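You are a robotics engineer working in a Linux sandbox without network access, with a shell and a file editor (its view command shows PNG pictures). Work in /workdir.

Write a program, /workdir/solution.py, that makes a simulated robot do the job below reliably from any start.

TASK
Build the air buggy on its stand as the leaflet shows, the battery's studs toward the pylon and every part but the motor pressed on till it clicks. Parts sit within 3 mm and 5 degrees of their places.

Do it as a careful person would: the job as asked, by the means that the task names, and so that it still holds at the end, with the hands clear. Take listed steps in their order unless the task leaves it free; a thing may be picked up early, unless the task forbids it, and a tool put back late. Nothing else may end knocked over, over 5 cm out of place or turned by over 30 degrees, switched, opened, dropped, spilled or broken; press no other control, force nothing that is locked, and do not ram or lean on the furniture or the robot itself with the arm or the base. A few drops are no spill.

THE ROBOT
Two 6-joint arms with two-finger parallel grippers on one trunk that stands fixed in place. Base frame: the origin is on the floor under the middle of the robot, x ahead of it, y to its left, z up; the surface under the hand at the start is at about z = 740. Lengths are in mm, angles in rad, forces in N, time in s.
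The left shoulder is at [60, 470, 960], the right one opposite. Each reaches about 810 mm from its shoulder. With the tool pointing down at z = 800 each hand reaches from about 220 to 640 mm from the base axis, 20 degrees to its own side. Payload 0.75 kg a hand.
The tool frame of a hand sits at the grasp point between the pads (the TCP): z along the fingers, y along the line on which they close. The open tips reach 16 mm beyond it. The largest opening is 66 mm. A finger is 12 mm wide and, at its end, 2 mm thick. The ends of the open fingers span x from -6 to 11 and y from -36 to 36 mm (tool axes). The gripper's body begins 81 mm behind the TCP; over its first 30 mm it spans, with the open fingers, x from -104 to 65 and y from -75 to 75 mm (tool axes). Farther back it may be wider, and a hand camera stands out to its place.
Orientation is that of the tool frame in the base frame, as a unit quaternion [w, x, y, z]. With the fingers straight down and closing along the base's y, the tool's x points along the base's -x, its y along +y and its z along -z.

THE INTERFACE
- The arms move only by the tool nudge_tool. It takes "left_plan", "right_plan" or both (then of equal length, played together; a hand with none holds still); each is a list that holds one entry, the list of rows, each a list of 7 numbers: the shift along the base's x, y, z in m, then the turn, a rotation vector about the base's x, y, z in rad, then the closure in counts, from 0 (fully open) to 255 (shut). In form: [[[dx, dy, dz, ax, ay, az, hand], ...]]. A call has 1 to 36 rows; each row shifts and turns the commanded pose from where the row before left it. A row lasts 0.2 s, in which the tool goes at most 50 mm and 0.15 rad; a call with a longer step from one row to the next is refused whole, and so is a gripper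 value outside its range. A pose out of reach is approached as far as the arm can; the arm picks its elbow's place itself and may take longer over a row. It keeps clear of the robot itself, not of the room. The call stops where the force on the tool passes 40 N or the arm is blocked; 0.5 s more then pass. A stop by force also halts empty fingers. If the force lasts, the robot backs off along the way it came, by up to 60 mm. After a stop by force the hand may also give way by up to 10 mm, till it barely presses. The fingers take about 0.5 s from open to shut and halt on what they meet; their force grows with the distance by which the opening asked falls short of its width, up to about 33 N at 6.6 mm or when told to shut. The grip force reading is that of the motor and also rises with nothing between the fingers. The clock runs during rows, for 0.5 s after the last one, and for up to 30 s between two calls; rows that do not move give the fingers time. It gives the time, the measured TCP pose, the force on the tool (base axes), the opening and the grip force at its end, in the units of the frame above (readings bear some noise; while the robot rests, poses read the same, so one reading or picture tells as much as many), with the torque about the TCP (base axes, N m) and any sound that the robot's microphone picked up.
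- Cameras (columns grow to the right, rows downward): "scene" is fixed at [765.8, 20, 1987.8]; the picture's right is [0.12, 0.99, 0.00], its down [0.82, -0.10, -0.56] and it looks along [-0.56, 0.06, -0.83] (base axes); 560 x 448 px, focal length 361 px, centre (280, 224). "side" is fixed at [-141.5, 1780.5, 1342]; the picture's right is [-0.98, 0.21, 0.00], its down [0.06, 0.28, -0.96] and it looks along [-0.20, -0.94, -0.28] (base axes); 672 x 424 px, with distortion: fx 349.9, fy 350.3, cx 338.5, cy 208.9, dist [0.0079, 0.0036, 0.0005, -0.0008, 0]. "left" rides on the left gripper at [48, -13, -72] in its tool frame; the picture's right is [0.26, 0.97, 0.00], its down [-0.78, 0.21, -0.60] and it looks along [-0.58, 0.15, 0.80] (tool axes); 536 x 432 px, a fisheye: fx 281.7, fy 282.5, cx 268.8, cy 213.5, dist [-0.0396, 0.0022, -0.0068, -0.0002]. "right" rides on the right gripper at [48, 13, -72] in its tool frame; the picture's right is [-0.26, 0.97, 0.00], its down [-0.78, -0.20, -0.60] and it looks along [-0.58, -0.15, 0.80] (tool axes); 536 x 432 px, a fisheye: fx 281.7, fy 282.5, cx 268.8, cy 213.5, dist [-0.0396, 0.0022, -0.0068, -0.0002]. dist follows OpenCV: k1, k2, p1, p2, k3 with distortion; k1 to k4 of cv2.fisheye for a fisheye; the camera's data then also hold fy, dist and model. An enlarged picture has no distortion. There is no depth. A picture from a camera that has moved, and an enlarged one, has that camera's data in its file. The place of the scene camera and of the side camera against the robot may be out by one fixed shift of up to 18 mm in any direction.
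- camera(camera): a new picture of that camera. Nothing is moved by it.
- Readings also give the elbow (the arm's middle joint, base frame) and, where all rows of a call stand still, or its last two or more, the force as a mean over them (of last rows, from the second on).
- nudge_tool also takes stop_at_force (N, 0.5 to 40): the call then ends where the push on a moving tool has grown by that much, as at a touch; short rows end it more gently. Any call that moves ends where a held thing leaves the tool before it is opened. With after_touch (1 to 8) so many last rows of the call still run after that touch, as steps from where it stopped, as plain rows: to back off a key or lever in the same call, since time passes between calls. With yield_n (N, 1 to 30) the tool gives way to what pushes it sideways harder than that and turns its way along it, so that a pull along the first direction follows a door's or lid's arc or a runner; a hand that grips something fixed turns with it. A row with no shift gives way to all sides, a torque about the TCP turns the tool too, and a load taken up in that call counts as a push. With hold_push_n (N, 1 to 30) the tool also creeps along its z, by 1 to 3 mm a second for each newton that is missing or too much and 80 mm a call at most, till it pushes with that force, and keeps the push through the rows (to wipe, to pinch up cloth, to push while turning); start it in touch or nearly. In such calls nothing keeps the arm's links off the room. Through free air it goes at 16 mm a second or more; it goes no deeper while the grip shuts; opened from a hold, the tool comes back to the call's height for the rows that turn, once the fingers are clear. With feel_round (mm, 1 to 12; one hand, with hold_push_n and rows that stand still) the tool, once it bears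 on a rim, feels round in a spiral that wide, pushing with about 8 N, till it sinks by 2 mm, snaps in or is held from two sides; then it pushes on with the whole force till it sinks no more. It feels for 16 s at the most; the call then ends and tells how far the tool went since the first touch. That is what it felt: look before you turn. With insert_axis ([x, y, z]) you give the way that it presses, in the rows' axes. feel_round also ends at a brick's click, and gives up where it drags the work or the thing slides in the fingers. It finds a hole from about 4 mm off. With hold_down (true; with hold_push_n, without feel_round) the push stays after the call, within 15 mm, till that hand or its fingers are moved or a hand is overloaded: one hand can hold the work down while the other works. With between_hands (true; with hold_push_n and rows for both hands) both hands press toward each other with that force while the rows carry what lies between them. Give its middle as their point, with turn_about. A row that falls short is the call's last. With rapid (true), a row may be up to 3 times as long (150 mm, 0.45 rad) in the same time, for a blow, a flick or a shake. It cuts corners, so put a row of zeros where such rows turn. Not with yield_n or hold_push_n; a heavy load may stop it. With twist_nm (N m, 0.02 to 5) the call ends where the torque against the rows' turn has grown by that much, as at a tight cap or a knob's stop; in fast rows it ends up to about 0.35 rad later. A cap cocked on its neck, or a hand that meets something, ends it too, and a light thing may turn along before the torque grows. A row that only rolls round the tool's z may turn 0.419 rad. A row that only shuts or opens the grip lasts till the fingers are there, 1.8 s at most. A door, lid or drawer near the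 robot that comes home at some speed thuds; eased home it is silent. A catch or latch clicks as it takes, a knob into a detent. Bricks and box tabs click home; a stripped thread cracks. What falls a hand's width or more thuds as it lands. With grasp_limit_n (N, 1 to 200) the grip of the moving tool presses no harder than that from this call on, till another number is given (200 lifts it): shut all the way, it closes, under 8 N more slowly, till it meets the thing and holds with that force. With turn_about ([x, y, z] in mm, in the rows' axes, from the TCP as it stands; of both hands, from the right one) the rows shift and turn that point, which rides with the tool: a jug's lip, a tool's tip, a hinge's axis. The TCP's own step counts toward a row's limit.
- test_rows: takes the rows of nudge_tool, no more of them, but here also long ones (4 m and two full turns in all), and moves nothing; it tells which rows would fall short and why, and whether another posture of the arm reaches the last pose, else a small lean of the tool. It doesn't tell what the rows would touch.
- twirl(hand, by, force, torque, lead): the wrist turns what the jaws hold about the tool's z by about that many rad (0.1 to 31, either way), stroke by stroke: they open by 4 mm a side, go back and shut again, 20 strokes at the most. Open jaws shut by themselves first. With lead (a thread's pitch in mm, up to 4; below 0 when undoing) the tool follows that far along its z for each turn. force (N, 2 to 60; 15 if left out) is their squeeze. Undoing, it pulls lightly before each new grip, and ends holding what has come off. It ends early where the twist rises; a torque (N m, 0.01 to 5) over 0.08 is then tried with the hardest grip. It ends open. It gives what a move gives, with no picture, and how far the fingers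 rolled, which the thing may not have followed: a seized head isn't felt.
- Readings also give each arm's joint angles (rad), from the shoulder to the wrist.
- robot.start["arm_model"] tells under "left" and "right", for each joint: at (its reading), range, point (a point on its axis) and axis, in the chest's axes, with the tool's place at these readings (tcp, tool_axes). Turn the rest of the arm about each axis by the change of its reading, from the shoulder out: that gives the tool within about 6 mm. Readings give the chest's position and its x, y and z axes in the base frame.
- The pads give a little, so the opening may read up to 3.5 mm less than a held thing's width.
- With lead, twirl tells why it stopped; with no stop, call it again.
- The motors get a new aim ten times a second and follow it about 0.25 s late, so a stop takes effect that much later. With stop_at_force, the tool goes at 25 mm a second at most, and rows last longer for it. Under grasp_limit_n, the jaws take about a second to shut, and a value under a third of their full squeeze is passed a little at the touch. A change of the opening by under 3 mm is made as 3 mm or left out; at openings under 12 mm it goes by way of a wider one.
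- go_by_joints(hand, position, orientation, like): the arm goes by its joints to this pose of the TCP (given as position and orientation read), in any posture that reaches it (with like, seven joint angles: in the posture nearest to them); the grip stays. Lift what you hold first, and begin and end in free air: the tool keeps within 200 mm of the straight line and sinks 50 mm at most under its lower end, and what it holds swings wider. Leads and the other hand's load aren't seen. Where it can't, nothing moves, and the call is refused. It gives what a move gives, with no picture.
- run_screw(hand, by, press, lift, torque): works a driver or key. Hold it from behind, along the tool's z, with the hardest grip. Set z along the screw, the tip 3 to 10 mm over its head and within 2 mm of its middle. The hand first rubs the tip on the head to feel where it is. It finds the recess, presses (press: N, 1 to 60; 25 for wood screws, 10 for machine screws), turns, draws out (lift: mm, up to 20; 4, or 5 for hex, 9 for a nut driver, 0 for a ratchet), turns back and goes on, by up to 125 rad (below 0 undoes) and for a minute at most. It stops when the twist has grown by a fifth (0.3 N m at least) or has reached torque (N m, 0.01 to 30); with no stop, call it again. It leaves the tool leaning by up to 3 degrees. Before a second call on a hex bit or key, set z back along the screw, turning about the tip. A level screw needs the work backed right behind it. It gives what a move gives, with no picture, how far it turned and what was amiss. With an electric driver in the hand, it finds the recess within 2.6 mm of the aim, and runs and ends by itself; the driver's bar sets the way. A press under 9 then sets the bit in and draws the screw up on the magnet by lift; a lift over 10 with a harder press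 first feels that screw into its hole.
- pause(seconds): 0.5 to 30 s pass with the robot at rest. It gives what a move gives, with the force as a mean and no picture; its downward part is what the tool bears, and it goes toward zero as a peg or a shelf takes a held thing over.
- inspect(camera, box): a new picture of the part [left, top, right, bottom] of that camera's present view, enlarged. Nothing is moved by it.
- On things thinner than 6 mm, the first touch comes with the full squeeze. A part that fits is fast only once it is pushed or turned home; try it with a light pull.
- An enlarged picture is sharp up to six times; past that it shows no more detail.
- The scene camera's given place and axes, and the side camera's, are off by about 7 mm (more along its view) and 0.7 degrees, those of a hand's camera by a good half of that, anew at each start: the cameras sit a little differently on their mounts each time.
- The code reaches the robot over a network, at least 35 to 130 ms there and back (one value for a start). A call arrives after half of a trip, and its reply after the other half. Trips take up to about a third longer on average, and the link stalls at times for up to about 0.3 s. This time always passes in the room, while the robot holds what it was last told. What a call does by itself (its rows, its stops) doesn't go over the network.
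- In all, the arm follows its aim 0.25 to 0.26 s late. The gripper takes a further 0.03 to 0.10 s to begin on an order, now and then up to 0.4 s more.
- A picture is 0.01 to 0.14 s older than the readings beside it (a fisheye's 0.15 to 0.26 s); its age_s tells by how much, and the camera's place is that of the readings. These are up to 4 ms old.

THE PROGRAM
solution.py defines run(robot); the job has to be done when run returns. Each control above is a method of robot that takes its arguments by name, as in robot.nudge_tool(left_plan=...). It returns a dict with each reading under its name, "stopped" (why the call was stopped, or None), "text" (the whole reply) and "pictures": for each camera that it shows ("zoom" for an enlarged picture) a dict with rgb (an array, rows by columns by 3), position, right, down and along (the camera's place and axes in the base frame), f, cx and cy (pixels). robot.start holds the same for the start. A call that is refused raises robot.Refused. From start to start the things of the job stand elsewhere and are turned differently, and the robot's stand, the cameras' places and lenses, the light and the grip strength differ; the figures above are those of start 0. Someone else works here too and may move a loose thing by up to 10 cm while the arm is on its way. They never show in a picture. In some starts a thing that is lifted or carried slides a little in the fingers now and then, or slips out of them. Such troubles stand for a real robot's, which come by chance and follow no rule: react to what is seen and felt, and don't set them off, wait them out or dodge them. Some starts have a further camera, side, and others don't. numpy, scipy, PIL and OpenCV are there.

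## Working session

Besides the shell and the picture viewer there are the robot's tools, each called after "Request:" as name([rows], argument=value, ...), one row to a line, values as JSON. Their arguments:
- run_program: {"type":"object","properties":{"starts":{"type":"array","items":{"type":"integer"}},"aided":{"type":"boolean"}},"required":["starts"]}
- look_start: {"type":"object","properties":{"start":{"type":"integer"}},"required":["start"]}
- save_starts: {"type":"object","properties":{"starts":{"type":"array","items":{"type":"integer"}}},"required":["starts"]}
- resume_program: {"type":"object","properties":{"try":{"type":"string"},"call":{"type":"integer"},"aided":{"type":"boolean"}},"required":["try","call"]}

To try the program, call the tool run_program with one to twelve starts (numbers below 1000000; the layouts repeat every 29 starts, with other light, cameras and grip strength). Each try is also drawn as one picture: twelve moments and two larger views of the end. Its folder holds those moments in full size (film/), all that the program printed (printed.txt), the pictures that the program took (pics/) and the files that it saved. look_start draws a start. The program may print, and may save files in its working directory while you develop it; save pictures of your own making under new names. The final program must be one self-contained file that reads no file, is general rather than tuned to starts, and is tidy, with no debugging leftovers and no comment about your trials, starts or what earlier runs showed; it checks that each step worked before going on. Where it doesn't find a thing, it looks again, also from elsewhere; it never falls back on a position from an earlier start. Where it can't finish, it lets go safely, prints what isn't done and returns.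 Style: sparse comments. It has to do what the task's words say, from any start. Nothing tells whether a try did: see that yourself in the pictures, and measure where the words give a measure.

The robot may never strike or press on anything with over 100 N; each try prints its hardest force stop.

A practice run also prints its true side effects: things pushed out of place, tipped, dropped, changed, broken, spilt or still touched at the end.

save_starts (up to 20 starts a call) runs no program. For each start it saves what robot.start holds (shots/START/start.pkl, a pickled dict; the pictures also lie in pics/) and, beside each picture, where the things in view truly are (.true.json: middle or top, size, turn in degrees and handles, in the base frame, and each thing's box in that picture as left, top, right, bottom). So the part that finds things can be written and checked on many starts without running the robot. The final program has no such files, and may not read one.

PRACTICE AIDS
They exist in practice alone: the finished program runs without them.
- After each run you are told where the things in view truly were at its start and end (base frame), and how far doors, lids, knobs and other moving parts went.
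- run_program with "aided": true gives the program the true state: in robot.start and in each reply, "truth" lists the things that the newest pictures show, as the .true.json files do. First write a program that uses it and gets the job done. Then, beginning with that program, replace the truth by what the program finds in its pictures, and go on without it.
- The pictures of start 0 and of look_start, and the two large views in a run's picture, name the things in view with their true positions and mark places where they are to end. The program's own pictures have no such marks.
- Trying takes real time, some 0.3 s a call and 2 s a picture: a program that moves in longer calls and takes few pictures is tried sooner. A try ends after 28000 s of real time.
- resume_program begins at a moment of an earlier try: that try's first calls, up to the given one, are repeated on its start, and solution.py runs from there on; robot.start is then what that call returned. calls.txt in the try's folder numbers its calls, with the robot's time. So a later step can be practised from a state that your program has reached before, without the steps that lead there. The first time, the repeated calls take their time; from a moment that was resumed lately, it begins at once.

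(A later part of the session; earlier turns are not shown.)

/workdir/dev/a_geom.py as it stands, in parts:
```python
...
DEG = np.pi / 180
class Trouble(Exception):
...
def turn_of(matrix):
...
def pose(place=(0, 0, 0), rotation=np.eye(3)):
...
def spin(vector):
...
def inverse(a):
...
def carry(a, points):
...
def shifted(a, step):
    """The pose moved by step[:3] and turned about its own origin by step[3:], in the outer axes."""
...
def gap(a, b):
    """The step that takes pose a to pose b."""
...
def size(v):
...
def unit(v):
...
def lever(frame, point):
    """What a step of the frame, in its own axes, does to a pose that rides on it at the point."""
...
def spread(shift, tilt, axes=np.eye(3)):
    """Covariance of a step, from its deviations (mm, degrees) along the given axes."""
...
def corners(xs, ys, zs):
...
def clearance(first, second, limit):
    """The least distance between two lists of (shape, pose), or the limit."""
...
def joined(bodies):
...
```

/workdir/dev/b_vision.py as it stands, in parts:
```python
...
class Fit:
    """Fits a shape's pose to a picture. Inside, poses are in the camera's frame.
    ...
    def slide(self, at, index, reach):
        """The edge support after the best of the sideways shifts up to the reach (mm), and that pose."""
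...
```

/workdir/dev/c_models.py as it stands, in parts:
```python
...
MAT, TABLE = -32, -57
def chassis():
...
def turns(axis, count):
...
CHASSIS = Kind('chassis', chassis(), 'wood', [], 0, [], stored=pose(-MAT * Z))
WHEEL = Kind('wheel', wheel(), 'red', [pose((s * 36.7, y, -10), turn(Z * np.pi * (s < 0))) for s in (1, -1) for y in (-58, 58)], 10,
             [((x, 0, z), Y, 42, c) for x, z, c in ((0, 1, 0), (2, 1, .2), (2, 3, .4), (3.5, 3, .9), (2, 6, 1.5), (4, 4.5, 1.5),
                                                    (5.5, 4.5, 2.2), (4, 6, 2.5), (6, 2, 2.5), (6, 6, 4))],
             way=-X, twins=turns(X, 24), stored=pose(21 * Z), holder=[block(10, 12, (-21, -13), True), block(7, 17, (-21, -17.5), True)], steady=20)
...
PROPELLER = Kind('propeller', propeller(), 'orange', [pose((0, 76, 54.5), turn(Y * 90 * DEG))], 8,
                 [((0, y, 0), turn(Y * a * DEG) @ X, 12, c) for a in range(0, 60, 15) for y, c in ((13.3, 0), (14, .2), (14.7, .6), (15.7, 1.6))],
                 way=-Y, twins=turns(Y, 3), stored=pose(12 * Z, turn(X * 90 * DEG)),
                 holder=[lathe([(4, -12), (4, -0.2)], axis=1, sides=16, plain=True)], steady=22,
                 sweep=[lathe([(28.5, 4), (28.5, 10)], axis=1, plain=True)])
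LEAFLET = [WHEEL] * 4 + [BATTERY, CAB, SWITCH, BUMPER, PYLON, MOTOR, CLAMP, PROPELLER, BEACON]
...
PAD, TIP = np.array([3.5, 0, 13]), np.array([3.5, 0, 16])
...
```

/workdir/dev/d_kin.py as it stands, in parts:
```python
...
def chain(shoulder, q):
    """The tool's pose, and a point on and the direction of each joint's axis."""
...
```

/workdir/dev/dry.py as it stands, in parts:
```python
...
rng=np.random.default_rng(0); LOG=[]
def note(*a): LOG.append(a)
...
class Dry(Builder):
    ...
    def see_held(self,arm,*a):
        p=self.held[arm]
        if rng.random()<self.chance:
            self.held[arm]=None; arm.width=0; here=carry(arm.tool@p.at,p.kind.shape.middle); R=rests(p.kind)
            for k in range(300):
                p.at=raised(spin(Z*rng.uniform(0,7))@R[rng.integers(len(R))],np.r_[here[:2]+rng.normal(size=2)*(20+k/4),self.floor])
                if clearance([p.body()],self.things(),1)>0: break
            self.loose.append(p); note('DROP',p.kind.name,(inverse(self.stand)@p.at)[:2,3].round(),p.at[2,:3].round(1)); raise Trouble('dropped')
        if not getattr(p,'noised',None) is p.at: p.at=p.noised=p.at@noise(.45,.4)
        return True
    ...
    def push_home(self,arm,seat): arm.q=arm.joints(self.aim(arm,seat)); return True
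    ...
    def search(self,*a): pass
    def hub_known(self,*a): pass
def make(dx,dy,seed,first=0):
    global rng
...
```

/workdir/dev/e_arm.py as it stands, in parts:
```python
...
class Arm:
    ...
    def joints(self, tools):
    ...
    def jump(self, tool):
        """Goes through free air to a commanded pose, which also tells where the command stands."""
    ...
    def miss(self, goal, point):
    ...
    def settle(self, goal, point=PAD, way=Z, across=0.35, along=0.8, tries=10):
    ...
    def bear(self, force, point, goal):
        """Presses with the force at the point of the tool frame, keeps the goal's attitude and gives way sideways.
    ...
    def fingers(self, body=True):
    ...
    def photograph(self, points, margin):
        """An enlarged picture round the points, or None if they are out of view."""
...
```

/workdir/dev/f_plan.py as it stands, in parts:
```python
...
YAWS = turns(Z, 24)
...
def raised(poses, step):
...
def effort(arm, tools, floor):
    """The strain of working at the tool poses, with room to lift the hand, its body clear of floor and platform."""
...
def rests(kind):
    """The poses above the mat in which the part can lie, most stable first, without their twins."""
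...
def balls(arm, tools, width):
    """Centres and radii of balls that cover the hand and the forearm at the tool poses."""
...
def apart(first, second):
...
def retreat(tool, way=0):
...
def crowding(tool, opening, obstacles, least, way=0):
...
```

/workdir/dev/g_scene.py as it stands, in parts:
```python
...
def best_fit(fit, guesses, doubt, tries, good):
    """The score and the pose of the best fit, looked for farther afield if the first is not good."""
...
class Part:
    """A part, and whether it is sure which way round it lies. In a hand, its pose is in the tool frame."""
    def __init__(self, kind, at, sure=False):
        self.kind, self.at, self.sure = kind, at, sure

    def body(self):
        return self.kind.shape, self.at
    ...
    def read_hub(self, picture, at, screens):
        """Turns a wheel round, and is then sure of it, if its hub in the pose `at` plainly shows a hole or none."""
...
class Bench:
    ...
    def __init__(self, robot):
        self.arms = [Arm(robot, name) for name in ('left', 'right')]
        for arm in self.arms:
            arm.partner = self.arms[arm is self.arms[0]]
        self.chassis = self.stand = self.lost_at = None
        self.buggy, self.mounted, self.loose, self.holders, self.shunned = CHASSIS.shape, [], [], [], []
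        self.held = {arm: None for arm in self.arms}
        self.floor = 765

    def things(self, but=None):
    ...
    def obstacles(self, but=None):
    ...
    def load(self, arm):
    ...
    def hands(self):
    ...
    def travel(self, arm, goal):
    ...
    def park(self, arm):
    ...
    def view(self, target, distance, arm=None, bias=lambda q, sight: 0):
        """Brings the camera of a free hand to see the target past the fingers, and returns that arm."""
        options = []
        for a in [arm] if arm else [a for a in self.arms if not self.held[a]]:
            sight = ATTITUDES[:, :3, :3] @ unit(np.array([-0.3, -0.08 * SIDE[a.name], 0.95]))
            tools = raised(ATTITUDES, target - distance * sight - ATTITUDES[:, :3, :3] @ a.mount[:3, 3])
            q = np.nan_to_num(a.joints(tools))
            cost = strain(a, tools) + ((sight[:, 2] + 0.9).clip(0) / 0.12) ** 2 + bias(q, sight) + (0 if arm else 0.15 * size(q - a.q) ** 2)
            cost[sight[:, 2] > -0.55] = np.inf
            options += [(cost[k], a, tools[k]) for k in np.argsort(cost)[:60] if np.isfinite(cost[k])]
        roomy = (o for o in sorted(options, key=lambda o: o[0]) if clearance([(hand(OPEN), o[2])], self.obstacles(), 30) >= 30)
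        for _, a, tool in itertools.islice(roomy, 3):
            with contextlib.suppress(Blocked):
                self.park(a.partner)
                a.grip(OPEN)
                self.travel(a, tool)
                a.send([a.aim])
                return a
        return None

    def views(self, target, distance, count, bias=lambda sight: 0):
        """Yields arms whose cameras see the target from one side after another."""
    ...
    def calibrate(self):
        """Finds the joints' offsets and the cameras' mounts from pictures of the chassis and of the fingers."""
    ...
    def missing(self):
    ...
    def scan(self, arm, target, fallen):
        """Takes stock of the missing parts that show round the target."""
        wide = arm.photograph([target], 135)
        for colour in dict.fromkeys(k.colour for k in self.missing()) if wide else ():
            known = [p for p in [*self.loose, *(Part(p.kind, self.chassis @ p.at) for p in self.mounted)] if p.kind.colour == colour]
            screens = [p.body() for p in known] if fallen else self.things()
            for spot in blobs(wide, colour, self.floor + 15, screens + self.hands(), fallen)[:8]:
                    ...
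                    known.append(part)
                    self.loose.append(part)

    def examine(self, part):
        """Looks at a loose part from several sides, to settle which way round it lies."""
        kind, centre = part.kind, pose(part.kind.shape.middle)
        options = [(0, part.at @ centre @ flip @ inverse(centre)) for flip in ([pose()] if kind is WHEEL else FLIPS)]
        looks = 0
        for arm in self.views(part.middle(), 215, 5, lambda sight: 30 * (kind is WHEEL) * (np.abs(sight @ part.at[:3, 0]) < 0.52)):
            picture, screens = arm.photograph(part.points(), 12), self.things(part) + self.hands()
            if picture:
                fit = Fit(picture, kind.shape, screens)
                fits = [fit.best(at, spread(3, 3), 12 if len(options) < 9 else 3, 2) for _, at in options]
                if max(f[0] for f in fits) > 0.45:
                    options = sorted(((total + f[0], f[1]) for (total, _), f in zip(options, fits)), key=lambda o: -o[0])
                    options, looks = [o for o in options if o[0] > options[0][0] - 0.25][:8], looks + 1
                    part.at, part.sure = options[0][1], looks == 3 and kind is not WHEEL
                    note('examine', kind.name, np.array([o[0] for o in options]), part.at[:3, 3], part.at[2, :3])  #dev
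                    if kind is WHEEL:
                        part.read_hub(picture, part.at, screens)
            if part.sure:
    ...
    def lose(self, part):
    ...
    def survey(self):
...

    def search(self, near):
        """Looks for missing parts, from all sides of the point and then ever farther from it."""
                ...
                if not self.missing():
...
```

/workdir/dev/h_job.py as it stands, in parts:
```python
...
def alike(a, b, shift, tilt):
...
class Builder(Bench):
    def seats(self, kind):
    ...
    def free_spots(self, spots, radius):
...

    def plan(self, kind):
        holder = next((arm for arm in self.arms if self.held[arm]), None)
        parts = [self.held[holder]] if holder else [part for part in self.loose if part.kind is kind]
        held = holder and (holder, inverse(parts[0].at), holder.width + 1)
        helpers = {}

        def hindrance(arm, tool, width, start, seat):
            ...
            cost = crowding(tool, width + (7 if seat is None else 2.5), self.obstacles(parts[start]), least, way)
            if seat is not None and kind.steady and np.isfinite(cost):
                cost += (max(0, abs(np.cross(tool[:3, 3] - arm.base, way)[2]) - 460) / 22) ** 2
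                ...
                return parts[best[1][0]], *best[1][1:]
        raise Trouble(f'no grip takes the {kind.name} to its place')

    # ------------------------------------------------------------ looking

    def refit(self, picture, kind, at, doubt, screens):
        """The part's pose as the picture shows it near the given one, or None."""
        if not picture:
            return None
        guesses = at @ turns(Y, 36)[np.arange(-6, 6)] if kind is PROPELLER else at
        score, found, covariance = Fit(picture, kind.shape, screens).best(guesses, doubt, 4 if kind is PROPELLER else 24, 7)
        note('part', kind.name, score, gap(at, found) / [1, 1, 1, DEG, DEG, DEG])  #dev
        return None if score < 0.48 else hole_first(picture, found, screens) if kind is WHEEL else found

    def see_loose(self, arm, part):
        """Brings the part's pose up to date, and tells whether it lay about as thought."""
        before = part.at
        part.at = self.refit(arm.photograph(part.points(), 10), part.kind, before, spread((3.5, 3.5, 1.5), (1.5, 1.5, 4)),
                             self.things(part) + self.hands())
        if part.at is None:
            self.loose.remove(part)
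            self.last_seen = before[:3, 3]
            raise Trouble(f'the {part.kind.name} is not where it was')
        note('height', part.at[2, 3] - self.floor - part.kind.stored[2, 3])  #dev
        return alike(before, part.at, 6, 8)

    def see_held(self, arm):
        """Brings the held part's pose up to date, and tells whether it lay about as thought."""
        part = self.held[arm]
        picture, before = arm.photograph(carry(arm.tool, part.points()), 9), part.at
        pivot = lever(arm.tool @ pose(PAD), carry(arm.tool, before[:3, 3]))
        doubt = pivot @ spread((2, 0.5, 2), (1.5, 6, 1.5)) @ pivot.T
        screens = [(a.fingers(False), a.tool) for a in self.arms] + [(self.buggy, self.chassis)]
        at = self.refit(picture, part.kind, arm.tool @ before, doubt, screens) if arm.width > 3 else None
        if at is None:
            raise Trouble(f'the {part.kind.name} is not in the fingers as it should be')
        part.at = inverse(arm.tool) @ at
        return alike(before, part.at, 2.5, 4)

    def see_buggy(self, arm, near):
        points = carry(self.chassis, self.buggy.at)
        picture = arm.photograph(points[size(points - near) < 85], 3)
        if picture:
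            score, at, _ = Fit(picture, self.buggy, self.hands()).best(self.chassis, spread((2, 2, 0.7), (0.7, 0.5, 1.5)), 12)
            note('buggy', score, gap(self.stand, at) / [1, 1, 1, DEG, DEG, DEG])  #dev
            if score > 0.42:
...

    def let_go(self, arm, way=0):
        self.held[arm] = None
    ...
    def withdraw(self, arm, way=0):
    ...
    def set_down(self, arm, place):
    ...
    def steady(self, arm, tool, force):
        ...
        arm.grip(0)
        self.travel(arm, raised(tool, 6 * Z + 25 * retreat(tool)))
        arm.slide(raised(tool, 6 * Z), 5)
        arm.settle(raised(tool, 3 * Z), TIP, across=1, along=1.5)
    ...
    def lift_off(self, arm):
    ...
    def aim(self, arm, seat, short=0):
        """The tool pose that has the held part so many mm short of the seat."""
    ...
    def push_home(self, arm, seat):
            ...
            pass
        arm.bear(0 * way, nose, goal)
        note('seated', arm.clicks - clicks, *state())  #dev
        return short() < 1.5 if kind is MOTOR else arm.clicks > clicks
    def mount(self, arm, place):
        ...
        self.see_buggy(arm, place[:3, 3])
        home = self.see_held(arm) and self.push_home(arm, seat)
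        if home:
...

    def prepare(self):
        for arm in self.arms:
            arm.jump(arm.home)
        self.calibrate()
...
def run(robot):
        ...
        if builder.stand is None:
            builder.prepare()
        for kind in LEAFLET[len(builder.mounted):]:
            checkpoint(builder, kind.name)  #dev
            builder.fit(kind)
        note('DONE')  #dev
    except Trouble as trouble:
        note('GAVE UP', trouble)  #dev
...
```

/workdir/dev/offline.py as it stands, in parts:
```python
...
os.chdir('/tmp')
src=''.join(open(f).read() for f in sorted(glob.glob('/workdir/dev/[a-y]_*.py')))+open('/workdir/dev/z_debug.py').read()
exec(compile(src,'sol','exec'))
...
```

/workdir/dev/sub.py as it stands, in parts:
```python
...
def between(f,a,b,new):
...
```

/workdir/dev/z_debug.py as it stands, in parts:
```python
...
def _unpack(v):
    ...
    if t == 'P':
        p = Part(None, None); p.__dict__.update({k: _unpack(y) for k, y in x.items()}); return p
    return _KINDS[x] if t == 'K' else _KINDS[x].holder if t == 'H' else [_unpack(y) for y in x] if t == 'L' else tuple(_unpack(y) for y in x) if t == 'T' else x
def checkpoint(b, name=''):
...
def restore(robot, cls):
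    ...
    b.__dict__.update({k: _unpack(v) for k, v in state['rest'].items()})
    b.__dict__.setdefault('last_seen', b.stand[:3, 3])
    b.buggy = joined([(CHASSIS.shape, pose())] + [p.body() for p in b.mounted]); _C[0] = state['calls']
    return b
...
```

```bash
cd /workdir; ./ed <<'E'
sub('g_scene.py',('''        self.kind, self.at, self.sure = kind, at, sure
''','''        self.kind, self.at, self.sure = kind, at, sure
        self.width, self.slid, self.unseen = 0, np.zeros(3), 0
'''),
('''        self.chassis = self.stand = self.lost_at = None
''','''        self.chassis = self.stand = self.lost_at = None
        self.in_doubt = False
'''),
('''    def search(self, near):''','''    def review(self):
        """Finds the buggy afresh. If it has moved far, the board has taken everything along."""
        for arm in self.views(self.chassis[:3, 3], 320, 4):
            picture = arm.photograph(carry(self.chassis, self.buggy.points), 40)
            doubt = spread((8, 8, 1), (0.6, 0.6, 3))
            score, at = best_fit(Fit(picture, self.buggy, self.hands()), self.chassis, doubt, 12, 0.5) if picture else (0, None)
            note('review', score, picture and gap(self.stand, at) / [1, 1, 1, DEG, DEG, DEG])  #dev
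            if score > 0.4:
                self.chassis, self.in_doubt, step = at, False, gap(self.stand, at)
                if size(step[:2]) > 12:
                    move = shifted(self.stand, step * [1, 1, 0, 0, 0, 1]) @ inverse(self.stand)
                    self.stand, self.holders = move @ self.stand, [(shape, move @ there) for shape, there in self.holders]
                    for part in self.loose:
                        part.at = move @ part.at
                return
        raise Trouble('the buggy is not to be seen')

    def search(self, near):'''))
sub('h_job.py',
('''        held = holder and (holder, inverse(parts[0].at), holder.width + 1)
''','''        held = holder and (holder, inverse(parts[0].at), holder.width + 1,
                           (max(0, size(parts[0].slid) - 4) / 1.2) ** 2 + 100 * (abs(holder.width - parts[0].width) > 1.5))
'''),
('''            if seat is not None and kind.steady and''','''            cost += 4 * sum(name == arm.name and alike(tool, failed, 12, 20) for name, failed in self.shunned)
            if seat is not None and kind.steady and'''),
('''        raise Trouble(f'no grip takes the {kind.name} to its place')
''','''        return None
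'''))
between('h_job.py','    def refit(','    def let_go(','''    def refit(self, picture, kind, at, doubt, screens):
        """The part's pose as the picture shows it near the given one, or None."""
        if not picture:
            return None
        guesses = at @ turns(Y, 36)[np.arange(-6, 6)] if kind is PROPELLER else at
        score, found = best_fit(Fit(picture, kind.shape, screens, least=2 * kind.shape.radius), guesses, doubt, 4 if kind is PROPELLER else 24, 0.6)
        note('part', kind.name, score, gap(at, found) / [1, 1, 1, DEG, DEG, DEG])  #dev
        return found if score > 0.48 else None

    def see_loose(self, arm, part):
        """Brings the part's pose up to date, and tells whether it lay about as thought."""
        before, picture, screens = part.at, arm.photograph(part.points(), 10), self.things(part) + self.hands()
        at = self.refit(picture, part.kind, before, spread((3, 3, 1.5), (2.2, 2.2, 4)), screens)
        if at is None:
            self.lose(part)
        part.at = at
        if part.kind is WHEEL:
            part.read_hub(picture, at, screens)
        return alike(before, part.at, 6, 8)

    def see_held(self, arm):
        """Brings the held part's pose up to date, and tells whether it lay about as thought."""
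        part = self.held[arm]
        picture, before = arm.photograph(carry(arm.tool, part.points()), 9), part.at
        pivot = lever(arm.tool @ pose(PAD), carry(arm.tool, before[:3, 3]))
        doubt = pivot @ spread((2, 0.5, 2), (1.5, 6, 1.5)) @ pivot.T
        screens = [(a.fingers(False), a.tool) for a in self.arms] + self.things()
        at = self.refit(picture, part.kind, arm.tool @ before, doubt, screens) if arm.width > 3 else None
        if at is None:
            part.unseen += 1
            raise Trouble(f'the {part.kind.name} is not in the fingers as it should be')
        part.at, part.unseen = inverse(arm.tool) @ at, 0
        part.slid = part.slid + carry(part.at @ inverse(before), PAD) - PAD
        if part.kind is WHEEL:
            part.read_hub(picture, at, screens)
        return alike(before, part.at, 2.5, 4)

    def see_buggy(self, arm, near):
        points = carry(self.chassis, self.buggy.at)
        picture = arm.photograph(points[size(points - near) < 85], 3)
        doubt = spread((2, 2, 0.7), (0.7, 0.5, 1.5))
        score, at = best_fit(Fit(picture, self.buggy, self.hands()), self.chassis, doubt, 12, 0.42) if picture else (0, None)
        note('buggy', score, picture and gap(self.stand, at) / [1, 1, 1, DEG, DEG, DEG])  #dev
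        self.in_doubt = score < 0.34
        if self.in_doubt:
            raise Trouble('the buggy is not where it was')
        self.chassis = at

    def check_seat(self, arm, part, rest):
        """Makes sure that the part sits in its place on the rest of the buggy, now that the hand is off it."""
        kind, middle = part.kind, carry(self.chassis, part.middle())
        for viewer in itertools.chain([arm], self.views(middle, 215, 3)):
            with contextlib.suppress(Trouble):
                self.see_buggy(viewer, middle)
                place = self.chassis @ part.at
                picture = viewer.photograph(carry(self.chassis, part.points()), 9)
                at = self.refit(picture, kind, place, spread(1.5, 2.5), [(rest, self.chassis), *self.hands()])
                if at is not None and size(gap(at, place)[:3]) < 2.5 and size((at - place)[:3, :3] @ kind.way) < 6 * DEG:
                    return
        self.mounted.remove(part)
        self.buggy, self.lost_at = rest, middle
        raise Trouble(f'the {kind.name} does not sit in its place')

    # ------------------------------------------------------------ taking and setting down

    def way_out(self, kind, at):
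        """The direction in which a part in this pose comes free of the buggy."""
        for seat in self.seats(kind):
            off = inverse(self.chassis @ seat) @ at
            if size(off[:3, 3] + kind.way * kind.travel / 2) < kind.travel / 2 + 2 and off[:3, :3] @ kind.way @ kind.way > 0.9:
                return -(self.chassis @ seat)[:3, :3] @ kind.way
        ways = [Z, *(unit(yaw[:3, 0] + rise * Z) for rise in (1, 0.15) for yaw in YAWS[::3])]
        rooms = [sum(max(0, clearance([(kind.shape, raised(at, d * way))], [(self.buggy, self.chassis)], 1.5)) for d in (4, 8, 12, 16, 24))
                 for way in ways]
        return ways[np.argmax(np.array(rooms) > max(rooms) - 1.6)]

    def pick(self, part, arm, tool, width):
        grip = inverse(part.at) @ tool
        self.park(arm.partner)
        arm.grip(width + 24)
        self.travel(arm, raised(tool, 40 * retreat(tool)))
        if not self.see_loose(arm, part):
            return
        arm.grip(width + 8)
        tool = part.at @ grip
        arm.slide(raised(tool, 14 * retreat(tool)))
        arm.settle(raised(tool, 14 * retreat(tool)), across=1.2, along=3, way=retreat(tool))
        arm.slide(raised(tool, 1.5 * retreat(tool)), 3)
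        arm.settle(tool, across=0.7, along=0.8, tries=7)
        arm.grip(0)
        note('shut', arm.width, width, arm.miss(tool, PAD) / [1, 1, 1, DEG, DEG, DEG])  #dev
        if abs(arm.width + 1.3 - width) > 2.7:
            part.sure = False
            arm.grip(max(width, arm.width) + 8)
            raise Trouble(f'the fingers missed the {part.kind.name}')
        self.loose.remove(part)
        free = raised(arm.tool, 14 * self.way_out(part.kind, part.at))
        part.at, self.held[arm] = inverse(arm.tool) @ part.at, part
        part.width, part.slid = arm.width, np.zeros(3)
        arm.slide(free, 3)
        arm.slide(raised(free, 12 * Z))
        self.see_held(arm)

''')
sub('h_job.py',('''        self.loose.append(part)
        self.let_go(arm)
''','''        self.loose.append(part)
        self.let_go(arm)

    def put_aside(self, arm):
        """Lowers the held part, as it hangs, onto a free spot nearby and lets go of it."""
        part = self.held[arm]
        low = carry(arm.tool, np.vstack([part.points(), arm.fingers(False).points]))[:, 2].min()
        foot = np.r_[carry(arm.tool, part.middle())[:2], low]
        spots = self.free_spots(corners((-110, -85, -50, 0, 50, 95), range(-250, 260, 25), [MAT]), part.kind.shape.radius + 8)
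        tools = np.concatenate([raised(YAWS @ raised(arm.tool, -foot), spot) for spot in spots])
        cost = effort(arm, tools, self.floor) + size(tools[:, :3, 3] - foot) / 60 + size(np.nan_to_num(arm.joints(tools)) - arm.q)
        for k in np.argsort(cost)[:np.isfinite(cost).sum()]:
            if np.isfinite(crowding(tools[k], arm.width + 7, self.things(), 4)):
                self.travel(arm, raised(tools[k], 18 * Z))
                arm.slide(raised(tools[k], 2 * Z), 3)
                self.lost_at = carry(arm.tool, part.middle())
                return self.let_go(arm)
        raise Trouble(f'there is no room to put the {part.kind.name} down')
'''),
('''        self.travel(arm, raised(tool, 6 * Z + 25 * retreat(tool)))
''','''        other = balls(arm.partner, arm.partner.tool, arm.partner.width)
        above = [raised(tool, 6 * Z + back * retreat(tool)) for back in (25, 15, 6)]
        self.travel(arm, max(above, key=lambda t: min(8, apart(balls(arm, t, 0), other))))
'''),
('''        arm.bear(0 * way, nose, goal)
''','''        with contextlib.suppress(Stopped):
            arm.bear(0 * way, nose, goal)
'''))
between('h_job.py','        home = self.see_held(arm) and','','''        home, rest = self.see_held(arm) and self.push_home(arm, seat), self.buggy
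        if home:
            part.at = seat
            self.mounted.append(part)
            self.buggy = joined([(CHASSIS.shape, pose())] + [p.body() for p in self.mounted])
            self.let_go(arm, way)
        else:
            part.sure = False
            arm.slide(raised(arm.tool, way * (arm.miss(self.aim(arm, seat, kind.travel + 9), PAD)[:3] @ way)), 2)
        if kind.steady:
            self.lift_off(helper)
        if not home:
            raise Trouble(f'the {kind.name} did not go home')
        self.check_seat(arm, part, rest)

    # ------------------------------------------------------------ the job

    def recover(self):
        """Brings both hands clear after a mishap, and finds out what they still hold."""
        for arm in self.arms:
            with contextlib.suppress(Trouble):
                arm.bear(0 * Z, TIP, arm.tool)
                if self.held[arm] and arm.width < 3:
                    self.held[arm], self.lost_at = None, arm.tool[:3, 3]
                if clearance([(shape, arm.tool @ at) for shape, at in [(arm.fingers(), pose()), *self.load(arm)]], self.obstacles(), 8) < 8:
                    if self.held[arm]:
                        arm.slide(raised(arm.tool, 14 * self.way_out(self.held[arm].kind, arm.tool @ self.held[arm].at)), 3)
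                    self.withdraw(arm)

    def take_stock(self, kind):
        """Clears up what is in doubt before a part of the kind is picked."""
        if self.lost_at is not None or not any(part.kind is kind for part in self.loose):
            self.review()
            self.search(self.stand[:3, 3] if self.lost_at is None else self.lost_at)
            self.lost_at = None
        for part in [part for part in self.loose if part.kind is kind and not part.sure]:
            self.examine(part)

    def step(self, kind):
        """Takes a part one move further. Tells whether there is one to move."""
        holder = next((arm for arm in self.arms if self.held[arm]), None)
        if self.in_doubt:
            self.review()
        if not holder:
            self.take_stock(kind)
            if not any(part.kind is kind for part in self.loose):
                return False
        move = None if holder and self.held[holder].unseen > 1 else self.plan(kind, holder)
        if not move:
            if holder:
                self.put_aside(holder)
            else:
                self.shove(kind)
            return True
        part, arm, tool, width, place, seated = move
        note('do', arm.name[0] + ('P' if not holder else 'M' if seated else 'S') + str(round(np.arccos(-(place @ inverse(part.at) if holder else tool)[2, 2]) / DEG)))  #dev
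        attempt = arm.name, place @ inverse(part.at) if holder else tool
        try:
            if not holder:
                self.pick(part, arm, tool, width)
            elif seated:
                self.mount(arm, place)
            else:
                self.set_down(arm, place)
        except Trouble:
            self.shunned.append(attempt)
            raise
        return True

    def shove(self, kind):
        raise Trouble(f'no grip takes the {kind.name} to its place')

    def fit(self, kind):
        count, mishaps = len(self.mounted), 0
        for _ in range(60):
            try:
                if not self.step(kind):
                    break
            except Trouble as trouble:
                note('TROUBLE', trouble)  #dev
                mishaps += 1
                self.recover()
                if mishaps > 9 and len(self.mounted) == count:
                    raise
            if len(self.mounted) > count:
                return
        raise Trouble(f'the {kind.name} ' + ('is not to be seen' if kind in self.missing() else 'does not get to its place'))

    def prepare(self):
        for arm in self.arms:
            arm.jump(arm.home)
        self.calibrate()
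        for a in self.arms: note(a.name, a.offsets * 1e3, a.base, a.mount[:3, 3], a.sag * 1e3)  #dev
        note(self.chassis[:3, 3], turn_of(self.chassis[:3, :3]) / DEG)  #dev
        self.survey()
        note('missing', [k.name for k in self.missing()])  #dev
        if self.missing():
            self.search(self.stand[:3, 3])

    def finish(self):
        for arm in self.arms * 2:
            with contextlib.suppress(Trouble):
                if self.held[arm]:
                    self.put_aside(arm)
                self.park(arm)


def run(robot):
    builder = Builder(robot)
    try:
        if builder.stand is None:  #dev
            builder.prepare()  #dev
        if False:  #dev
        builder.prepare()
        for kind in LEAFLET[len(builder.mounted):]:
            checkpoint(builder, kind.name)  #dev
            builder.fit(kind)
        note('DONE')  #dev
    except Trouble as trouble:
        note('GAVE UP', trouble)  #dev
        print(f'Stopped because {trouble}. Not fitted:', ', '.join(kind.name for kind in LEAFLET[len(builder.mounted):]))
    builder.finish()
''')
sub('h_job.py',('''        if builder.stand is None:  #dev
            builder.prepare()  #dev
        if False:  #dev
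        builder.prepare()
        for kind in LEAFLET[len(builder.mounted):]:
            checkpoint(builder, kind.name)  #dev
            builder.fit(kind)
''','''        builder.prepare()
        for kind in LEAFLET:
            if builder.mounted and LEAFLET.count(kind) == sum(p.kind is kind for p in builder.mounted): continue  #dev
            checkpoint(builder, kind.name)  #dev
            builder.fit(kind)
'''),
('''    def prepare(self):
''','''    def prepare(self):
        if self.stand is not None: return  #dev
'''),
('''    def plan(self, kind):
        holder = next((arm for arm in self.arms if self.held[arm]), None)
''','''    def plan(self, kind, holder):
        """The part, and the first move on its way to a seat; or None."""
'''))
sub('z_debug.py',('''    b.__dict__.setdefault('last_seen', b.stand[:3, 3])
''','''    for k, v in dict(lost_at=None, in_doubt=False, shunned=[]).items(): b.__dict__.setdefault(k, v)
'''),("p = Part(None, None);","p = Part(None, None, True);"))
sub('dry.py',('''    def hub_known(self,*a): pass
''','''    def examine(self,p): p.sure=True
    def review(self): pass
    def put_aside(self,arm):
        p=self.held[arm]; Builder.put_aside(self,arm); note('do','ASIDE'); self.tumble(p,self.lost_at,4)
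    def tumble(self,p,here,far):
        R=rests(p.kind)
        for k in range(300):
            p.at=raised(spin(Z*rng.uniform(0,7))@R[rng.integers(len(R))],np.r_[here[:2]+rng.normal(size=2)*(far+k/4),self.floor])
            if clearance([p.body()],self.things(),1)>0: break
        self.loose.append(p); note('DROP',p.kind.name,(inverse(self.stand)@p.at)[:2,3].round(),p.at[2,:3].round(1))
'''))
between('dry.py',"            self.held[arm]=None; arm.width=0;","        if not getattr","""            self.held[arm]=None; arm.width=0; self.tumble(p,carry(arm.tool,p.middle()),20); raise Trouble('dropped')
""")
E
cd dev; (timeout 550 python dry.py "[(0,0,1),(50,-150,2)]" > /tmp/d1.txt 2>&1 &  timeout 550 python dry.py "[(100,-150,3),(0,-150,4)]" > /tmp/d2.txt 2>&1; wait); cat /tmp/d1.txt /tmp/d2.txt | cut -c1-900
```

```text
1833 lines
(0, 0, 1) 54s whe:lP10 lM31 | whe:lP0 lM45 | whe:rP46 rM18 | whe:lP10 lS15 rP11 rM32 | bat:rP20 rM20 | cab:lP10 lM10 | swi:rP10 rM10 | bum:rP10 rM10 | pyl:rP40 rM40 | mot:rP40 rM40 | cla:rP40 rM40 | pro:rP0 rS0 lP20 lM70 | bea:rP29 rM31
(50, -150, 2) 65s whe:rP18 rM18 | whe:rP30 rM15 | whe:rP36 rM20 | whe:rP41 rM34 | bat:rP1 rM0 | cab:lP30 lS30 rP0 rM0 | swi:rP10 rM10 | bum:rP10 rM10 | pyl:rP20 rM20 | mot:rP10 rM11 | cla:rP20 rM19 | pro:rP0 rS0 lP20 lM70 | bea:rP1 rM1
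(100, -150, 3) 80s whe:rP30 rM15 | whe:rP33 rM30 | whe:rP46 rM17 | whe:lP15 lS19 rP15 rM11 | bat:rP11 rM10 | cab:lP40 lS39 rP20 rM20 | swi:rP0 rM0 | bum:rP0 rM0 | pyl:rP30 rM30 | mot:rP30 rM30 | cla:rP30 rM30 | pro:rP10 rS10 lP20 lM70 | bea:rP9 rM10
(0, -150, 4) 73s whe:rP31 rM18 | whe:rP15 rM44 | whe:rP30 rM1 | whe:rP31 rM10 | bat:rP1 rM1 | cab:lP50 lM50 | swi:rP10 rM10 | bum:rP10 rM10 | pyl:rP10 rM10 | mot:rP0 rM0 | cla:rP1 rM1 | pro:rP0 rS0 lP20 lM70 | bea:rP1 rM1
```

Request:
run_program(starts=[17,8])

```text
start 17: the program ran to its end; ended at 1010 s after 496 calls; force stops 0; side effects: none; picture: runs/032_start17/film.png
truly, at the start (base frame, mm): buggy motor middle [500.0, -280.0, 780.0], turned 0.0 degrees; buggy wheel middle [385.0, 127.0, 786.0], turned -90.0 degrees; buggy wheel middle [385.0, 51.0, 786.0], turned -90.0 degrees; buggy wheel middle [447.0, 127.0, 786.0], turned -90.0 degrees; buggy wheel middle [447.0, 51.0, 786.0], turned -90.0 degrees; motor pylon middle [570.0, -290.0, 791.0], turned -90.0 degrees; motor clamp middle [500.0, -365.0, 773.0], turned -90.0 degrees; buggy propeller middle [570.0, -370.0, 785.0], turned -90.0 degrees; purple block battery middle [425.0, -295.0, 774.0], turned -90.0 degrees; buggy cab middle [550.0, 90.0, 788.0], turned -90.0 degrees; roof beacon middle [435.0, -375.0, 783.0], turned -90.0 degrees; buggy switch middle [365.0, -290.0, 780.0], turned -90.0 degrees; buggy bumper middle [370.0, -365.0, 772.0], turned 0.0 degrees; buggy chassis middle [480.0, -131.0, 795.0], turned -90.0 degrees; air buggy board middle [475.0, -125.0, 768.0], turned -90.0 degrees; front right axle middle [448.0, -183.0, 787.0], turned to 0.0 degrees (shut 0.0, open 360.0)
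truly, at the end (base frame, mm): buggy motor middle [501.0, -281.0, 780.0], turned 0.0 degrees; buggy wheel middle [440.0, -182.0, 792.0], turned -91.0 degrees; buggy wheel middle [513.0, -185.0, 786.0], turned -91.0 degrees; buggy wheel middle [445.0, -66.0, 792.0], turned -82.0 degrees; buggy wheel middle [518.0, -69.0, 786.0], turned -90.0 degrees; motor pylon middle [571.0, -290.0, 791.0], turned -90.0 degrees; motor clamp middle [501.0, -365.0, 773.0], turned -90.0 degrees; buggy propeller middle [571.0, -370.0, 785.0], turned -90.0 degrees; purple block battery middle [426.0, -295.0, 774.0], turned -90.0 degrees; buggy cab middle [549.0, 93.0, 788.0], turned -90.0 degrees; roof beacon middle [436.0, -375.0, 783.0], turned -90.0 degrees; buggy switch middle [366.0, -290.0, 780.0], turned -90.0 degrees; buggy bumper middle [371.0, -365.0, 772.0], turned 0.0 degrees; front right axle middle [444.0, -182.0, 792.0], turned to -2.0 degrees (shut 0.0, open 360.0); buggy chassis middle [479.0, -132.0, 797.0], turned -92.0 degrees
truly, parts that move: front right axle turns from 0 (shut) to 360 (open) degrees: 0 at the start, -10.6 to 0 on the way, -2 at the end; rear right axle turns from 0 (shut) to 360 (open) degrees: 0 at the start, -5.1 to 1.1 on the way, -3.3 at the end; front left axle turns from 0 (shut) to 360 (open) degrees: -0 at the start, -0.4 to 7.3 on the way, 4.5 at the end; rear left axle turns from 0 (shut) to 360 (open) degrees: -0 at the start, -0 to 2.4 on the way, 0.9 at the end
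Stopped because no grip takes the battery to its place. Not fitted: battery, cab, switch, bumper, pylon, motor, clamp, propeller, beacon

start 8: the program ran to its end; ended at 1815 s after 1064 calls; force stops 0; side effects: none; picture: runs/032_start8/film.png
truly, at the start (base frame, mm): buggy motor middle [550.0, -280.0, 780.0], turned 0.0 degrees; buggy wheel middle [435.0, 127.0, 786.0], turned -90.0 degrees; buggy wheel middle [435.0, 51.0, 786.0], turned -90.0 degrees; buggy wheel middle [497.0, 127.0, 786.0], turned -90.0 degrees; buggy wheel middle [497.0, 51.0, 786.0], turned -90.0 degrees; motor pylon middle [620.0, -290.0, 791.0], turned -90.0 degrees; motor clamp middle [550.0, -365.0, 773.0], turned -90.0 degrees; buggy propeller middle [620.0, -370.0, 785.0], turned -90.0 degrees; purple block battery middle [475.0, -295.0, 774.0], turned -90.0 degrees; buggy cab middle [600.0, 90.0, 788.0], turned -90.0 degrees; roof beacon middle [485.0, -375.0, 783.0], turned -90.0 degrees; buggy switch middle [415.0, -290.0, 780.0], turned -90.0 degrees; buggy bumper middle [420.0, -365.0, 772.0], turned 0.0 degrees; rear right axle middle [498.0, -67.0, 787.0], turned to 0.0 degrees (shut 0.0, open 360.0); buggy chassis middle [530.0, -132.0, 795.0], turned -90.0 degrees; air buggy board middle [525.0, -125.0, 768.0], turned -90.0 degrees
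truly, at the end (base frame, mm): buggy motor middle [530.0, -60.0, 852.0], turned -1.0 degrees; buggy wheel middle [568.0, -69.0, 787.0], turned 89.0 degrees; buggy wheel middle [493.0, -183.0, 787.0], turned 89.0 degrees; buggy wheel middle [494.0, -68.0, 787.0], turned -91.0 degrees; buggy wheel middle [566.0, -185.0, 787.0], turned -91.0 degrees; motor pylon middle [531.0, -64.0, 824.0], turned -91.0 degrees; motor clamp middle [531.0, -64.0, 855.0], turned -90.0 degrees; buggy propeller middle [528.0, -42.0, 848.0], turned 179.0 degrees; purple block battery middle [530.0, -126.0, 806.0], turned -90.0 degrees; buggy cab middle [530.0, -126.0, 821.0], turned -91.0 degrees; roof beacon middle [530.0, -115.0, 851.0], turned 164.0 degrees; buggy switch middle [529.0, -180.0, 812.0], turned -91.0 degrees; buggy bumper middle [529.0, -215.0, 804.0], turned -91.0 degrees
truly, parts that move: rear right axle turns from 0 (shut) to 360 (open) degrees: 0 at the start, -1.7 to 10.6 on the way, -0.6 at the end; front right axle turns from 0 (shut) to 360 (open) degrees: 0 at the start, -10.7 to 0 on the way, -4 at the end; rear left axle turns from 0 (shut) to 360 (open) degrees: -0 at the start, -0 to 12 on the way, 4.8 at the end; front left axle turns from 0 (shut) to 360 (open) degrees: -0 at the start, -4.4 to 9.5 on the way, 9.4 at the end
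```

```bash
cd /workdir
./lg 032_start17 '\] (chain|in |hub|try|height|shut|plan|left|right|down)' 130 | sed -n '14,200p' | awk '/bear/{l=$0;next}{if(l)print l;l="";print}' | tail -62
```

```text
[290 p118 360s] buggy 0.81 [-0.13 0.16 0.03 -0.01 -0.2 -0.59]
[292 p119 362s] part wheel 0.76 [-0.01 -0.02 0.01 0.1 -0.04 -0.03]
[299 p119 373s] bear 13 -2.62 [0.01 1.69 -3.6] [-0.05 -0.41 -0.38] [-19. -1.6 0.5]
[300 p119 374s] TEXT heard: snap
[300 p119 374s] bear 16 -3.22 [0.01 1.56 -3.61] [0.05 -0.33 -0.86] [-21.5 -2.3 -0.9]
[301 p119 376s] seated 1 -2.40 [0.01 1.1 -3.88] [0.19 -0.36 -0.67] [-1.2 0.8 -0.7]
[309 p120 388s] buggy 0.82 [0.3 0.55 0.11 0.06 -0.11 0.43]
[311 p121 389s] part wheel 0.72 [0.19 0.04 0.14 -0.29 -0.4 -0.12]
[311 p121 389s] CHECKPOINT 311 wheel
[311 p121 395s] do rP24
[318 p122 404s] part wheel 0.87 [1.18 -0.04 0.07 -0.3 -0.24 -0.02]
[327 p123 410s] part wheel 0.85 [-0.03 0.71 0.63 0.72 -0.11 0.15]
[327 p123 410s] do rM20
[330 p124 413s] buggy 0.75 [0.5 0.02 -0.04 0.01 0.13 0.53]
[332 p125 415s] part wheel 0.83 [-0.02 0.02 0.05 0.06 -0.03 0.07]
[333 p125 418s] detour left 7 [15.0, 15.0]
[345 p125 442s] steady left 30.00 [-0.04 3.29 -0.5 -0.2 0.74 0.6] [-1.4 0.6 23.5]
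[347 p126 445s] buggy 0.77 [0.77 0.08 -0.18 -0.05 -0.17 0.47]
[349 p127 448s] part wheel 0.83 [0.05 0. -0.03 0.03 -0.05 0.05]
[364 p127 470s] bear 16 -1.22 [-0. 0.11 -0.14] [1.37 0.42 -0.75] [21.3 4.9 -0.4]
[365 p127 472s] TEXT heard: snap
[365 p127 472s] bear 18 -2.11 [-0. 0.36 -0.12] [1.43 0.56 -1.01] [17.8 0.1 -1.7]
[366 p127 475s] seated 1 -1.45 [-0. 0.01 0.27] [0.83 0.29 -0.51] [3.3 3.6 0.1]
[374 p128 488s] buggy 0.82 [0.28 -0.09 -0.03 -0.07 -0.05 1.02]
[376 p129 489s] part wheel 0.86 [-0.1 -0.12 0.1 -0.53 -0.14 -0.06]
[376 p129 489s] CHECKPOINT 376 wheel
[376 p129 505s] do rP46
[376 p129 506s] detour left 3 [15.0, 15.0]
[383 p130 519s] part wheel 0.83 [1.42 -0.57 -0.09 0.05 -0.52 -0.01]
[395 p131 526s] part wheel 0.86 [-0.19 -0.42 0.02 -0.2 0.12 0.21]
[395 p131 527s] do rM18
[395 p131 528s] detour right 5 [(11.433727895695151), (4.4761793767194895)]
[399 p132 536s] buggy 0.78 [0.24 0.26 0.05 -0.06 -0.14 1.07]
[401 p133 537s] part wheel 0.82 [0.02 0.01 0.01 0.03 0.03 0.01]
[413 p133 552s] steady left 40.00 [-1.25 1.26 -0.14 -0.47 0.85 1.] [-1.4 2.2 27.]
[415 p134 554s] buggy 0.77 [0.62 0.32 -0.33 0.07 -0.17 1.06]
[417 p135 557s] part wheel 0.75 [0. -0.02 -0. 0.02 0.04 0.01]
[431 p135 579s] bear 18 -3.53 [0.04 -2.13 -8.43] [-1.42 -0.52 1.38] [-21. -4.4 -0.7]
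[432 p135 582s] TEXT heard: snap
[432 p135 582s] bear 20 -4.63 [0.04 -2.05 -8.63] [-1.58 -0.48 1.85] [-20.7 -3.4 0.2]
[433 p135 585s] seated 1 -3.87 [0.03 -1.31 -8.8] [-1.02 0.05 1.89] [3.1 6.2 -0.3]
[441 p136 599s] buggy 0.45 [0.64 -0.97 0.87 -0.17 0.05 -1.82]
[443 p137 600s] part wheel 0.72 [-0.88 0.71 3.75 0.51 4.79 -0.54]
[450 p138 606s] buggy 0.45 [0.49 -1.02 1.84 -0.13 1.1 -2.23]
[452 p139 608s] part wheel 0.70 [-0.93 0.47 3.15 -0.34 3.65 -0.27]
[460 p140 615s] buggy 0.79 [0.11 -0.31 2.13 0.2 3.49 -2.27]
[462 p141 616s] part wheel 0.90 [-0.22 -0.5 1.12 0.14 0.89 0.01]
[462 p141 616s] CHECKPOINT 462 battery
[466 p165 619s] examine battery [0.91 0.88 0.8 0.71] [430.47 -295.65 763.27] [-0. 0. 1.]
[470 p169 622s] examine battery [1.61 1.61 1.52 1.49] [431.02 -296.1 778.87] [-0.01 -0. -1.]
[475 p173 626s] examine battery [2.37 2.28 2.12] [432.43 -294.26 777.75] [-0.02 0.01 -1.]
[475 p173 626s] TROUBLE no grip takes the battery to its place
[477 p173 627s] TROUBLE no grip takes the battery to its place
[479 p173 628s] TROUBLE no grip takes the battery to its place
[481 p173 629s] TROUBLE no grip takes the battery to its place
[483 p173 629s] TROUBLE no grip takes the battery to its place
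[485 p173 630s] TROUBLE no grip takes the battery to its place
[487 p173 631s] TROUBLE no grip takes the battery to its place
[489 p173 631s] TROUBLE no grip takes the battery to its place
[491 p173 632s] TROUBLE no grip takes the battery to its place
[493 p173 633s] TROUBLE no grip takes the battery to its place
[495 p173 633s] GAVE UP no grip takes the battery to its place
```

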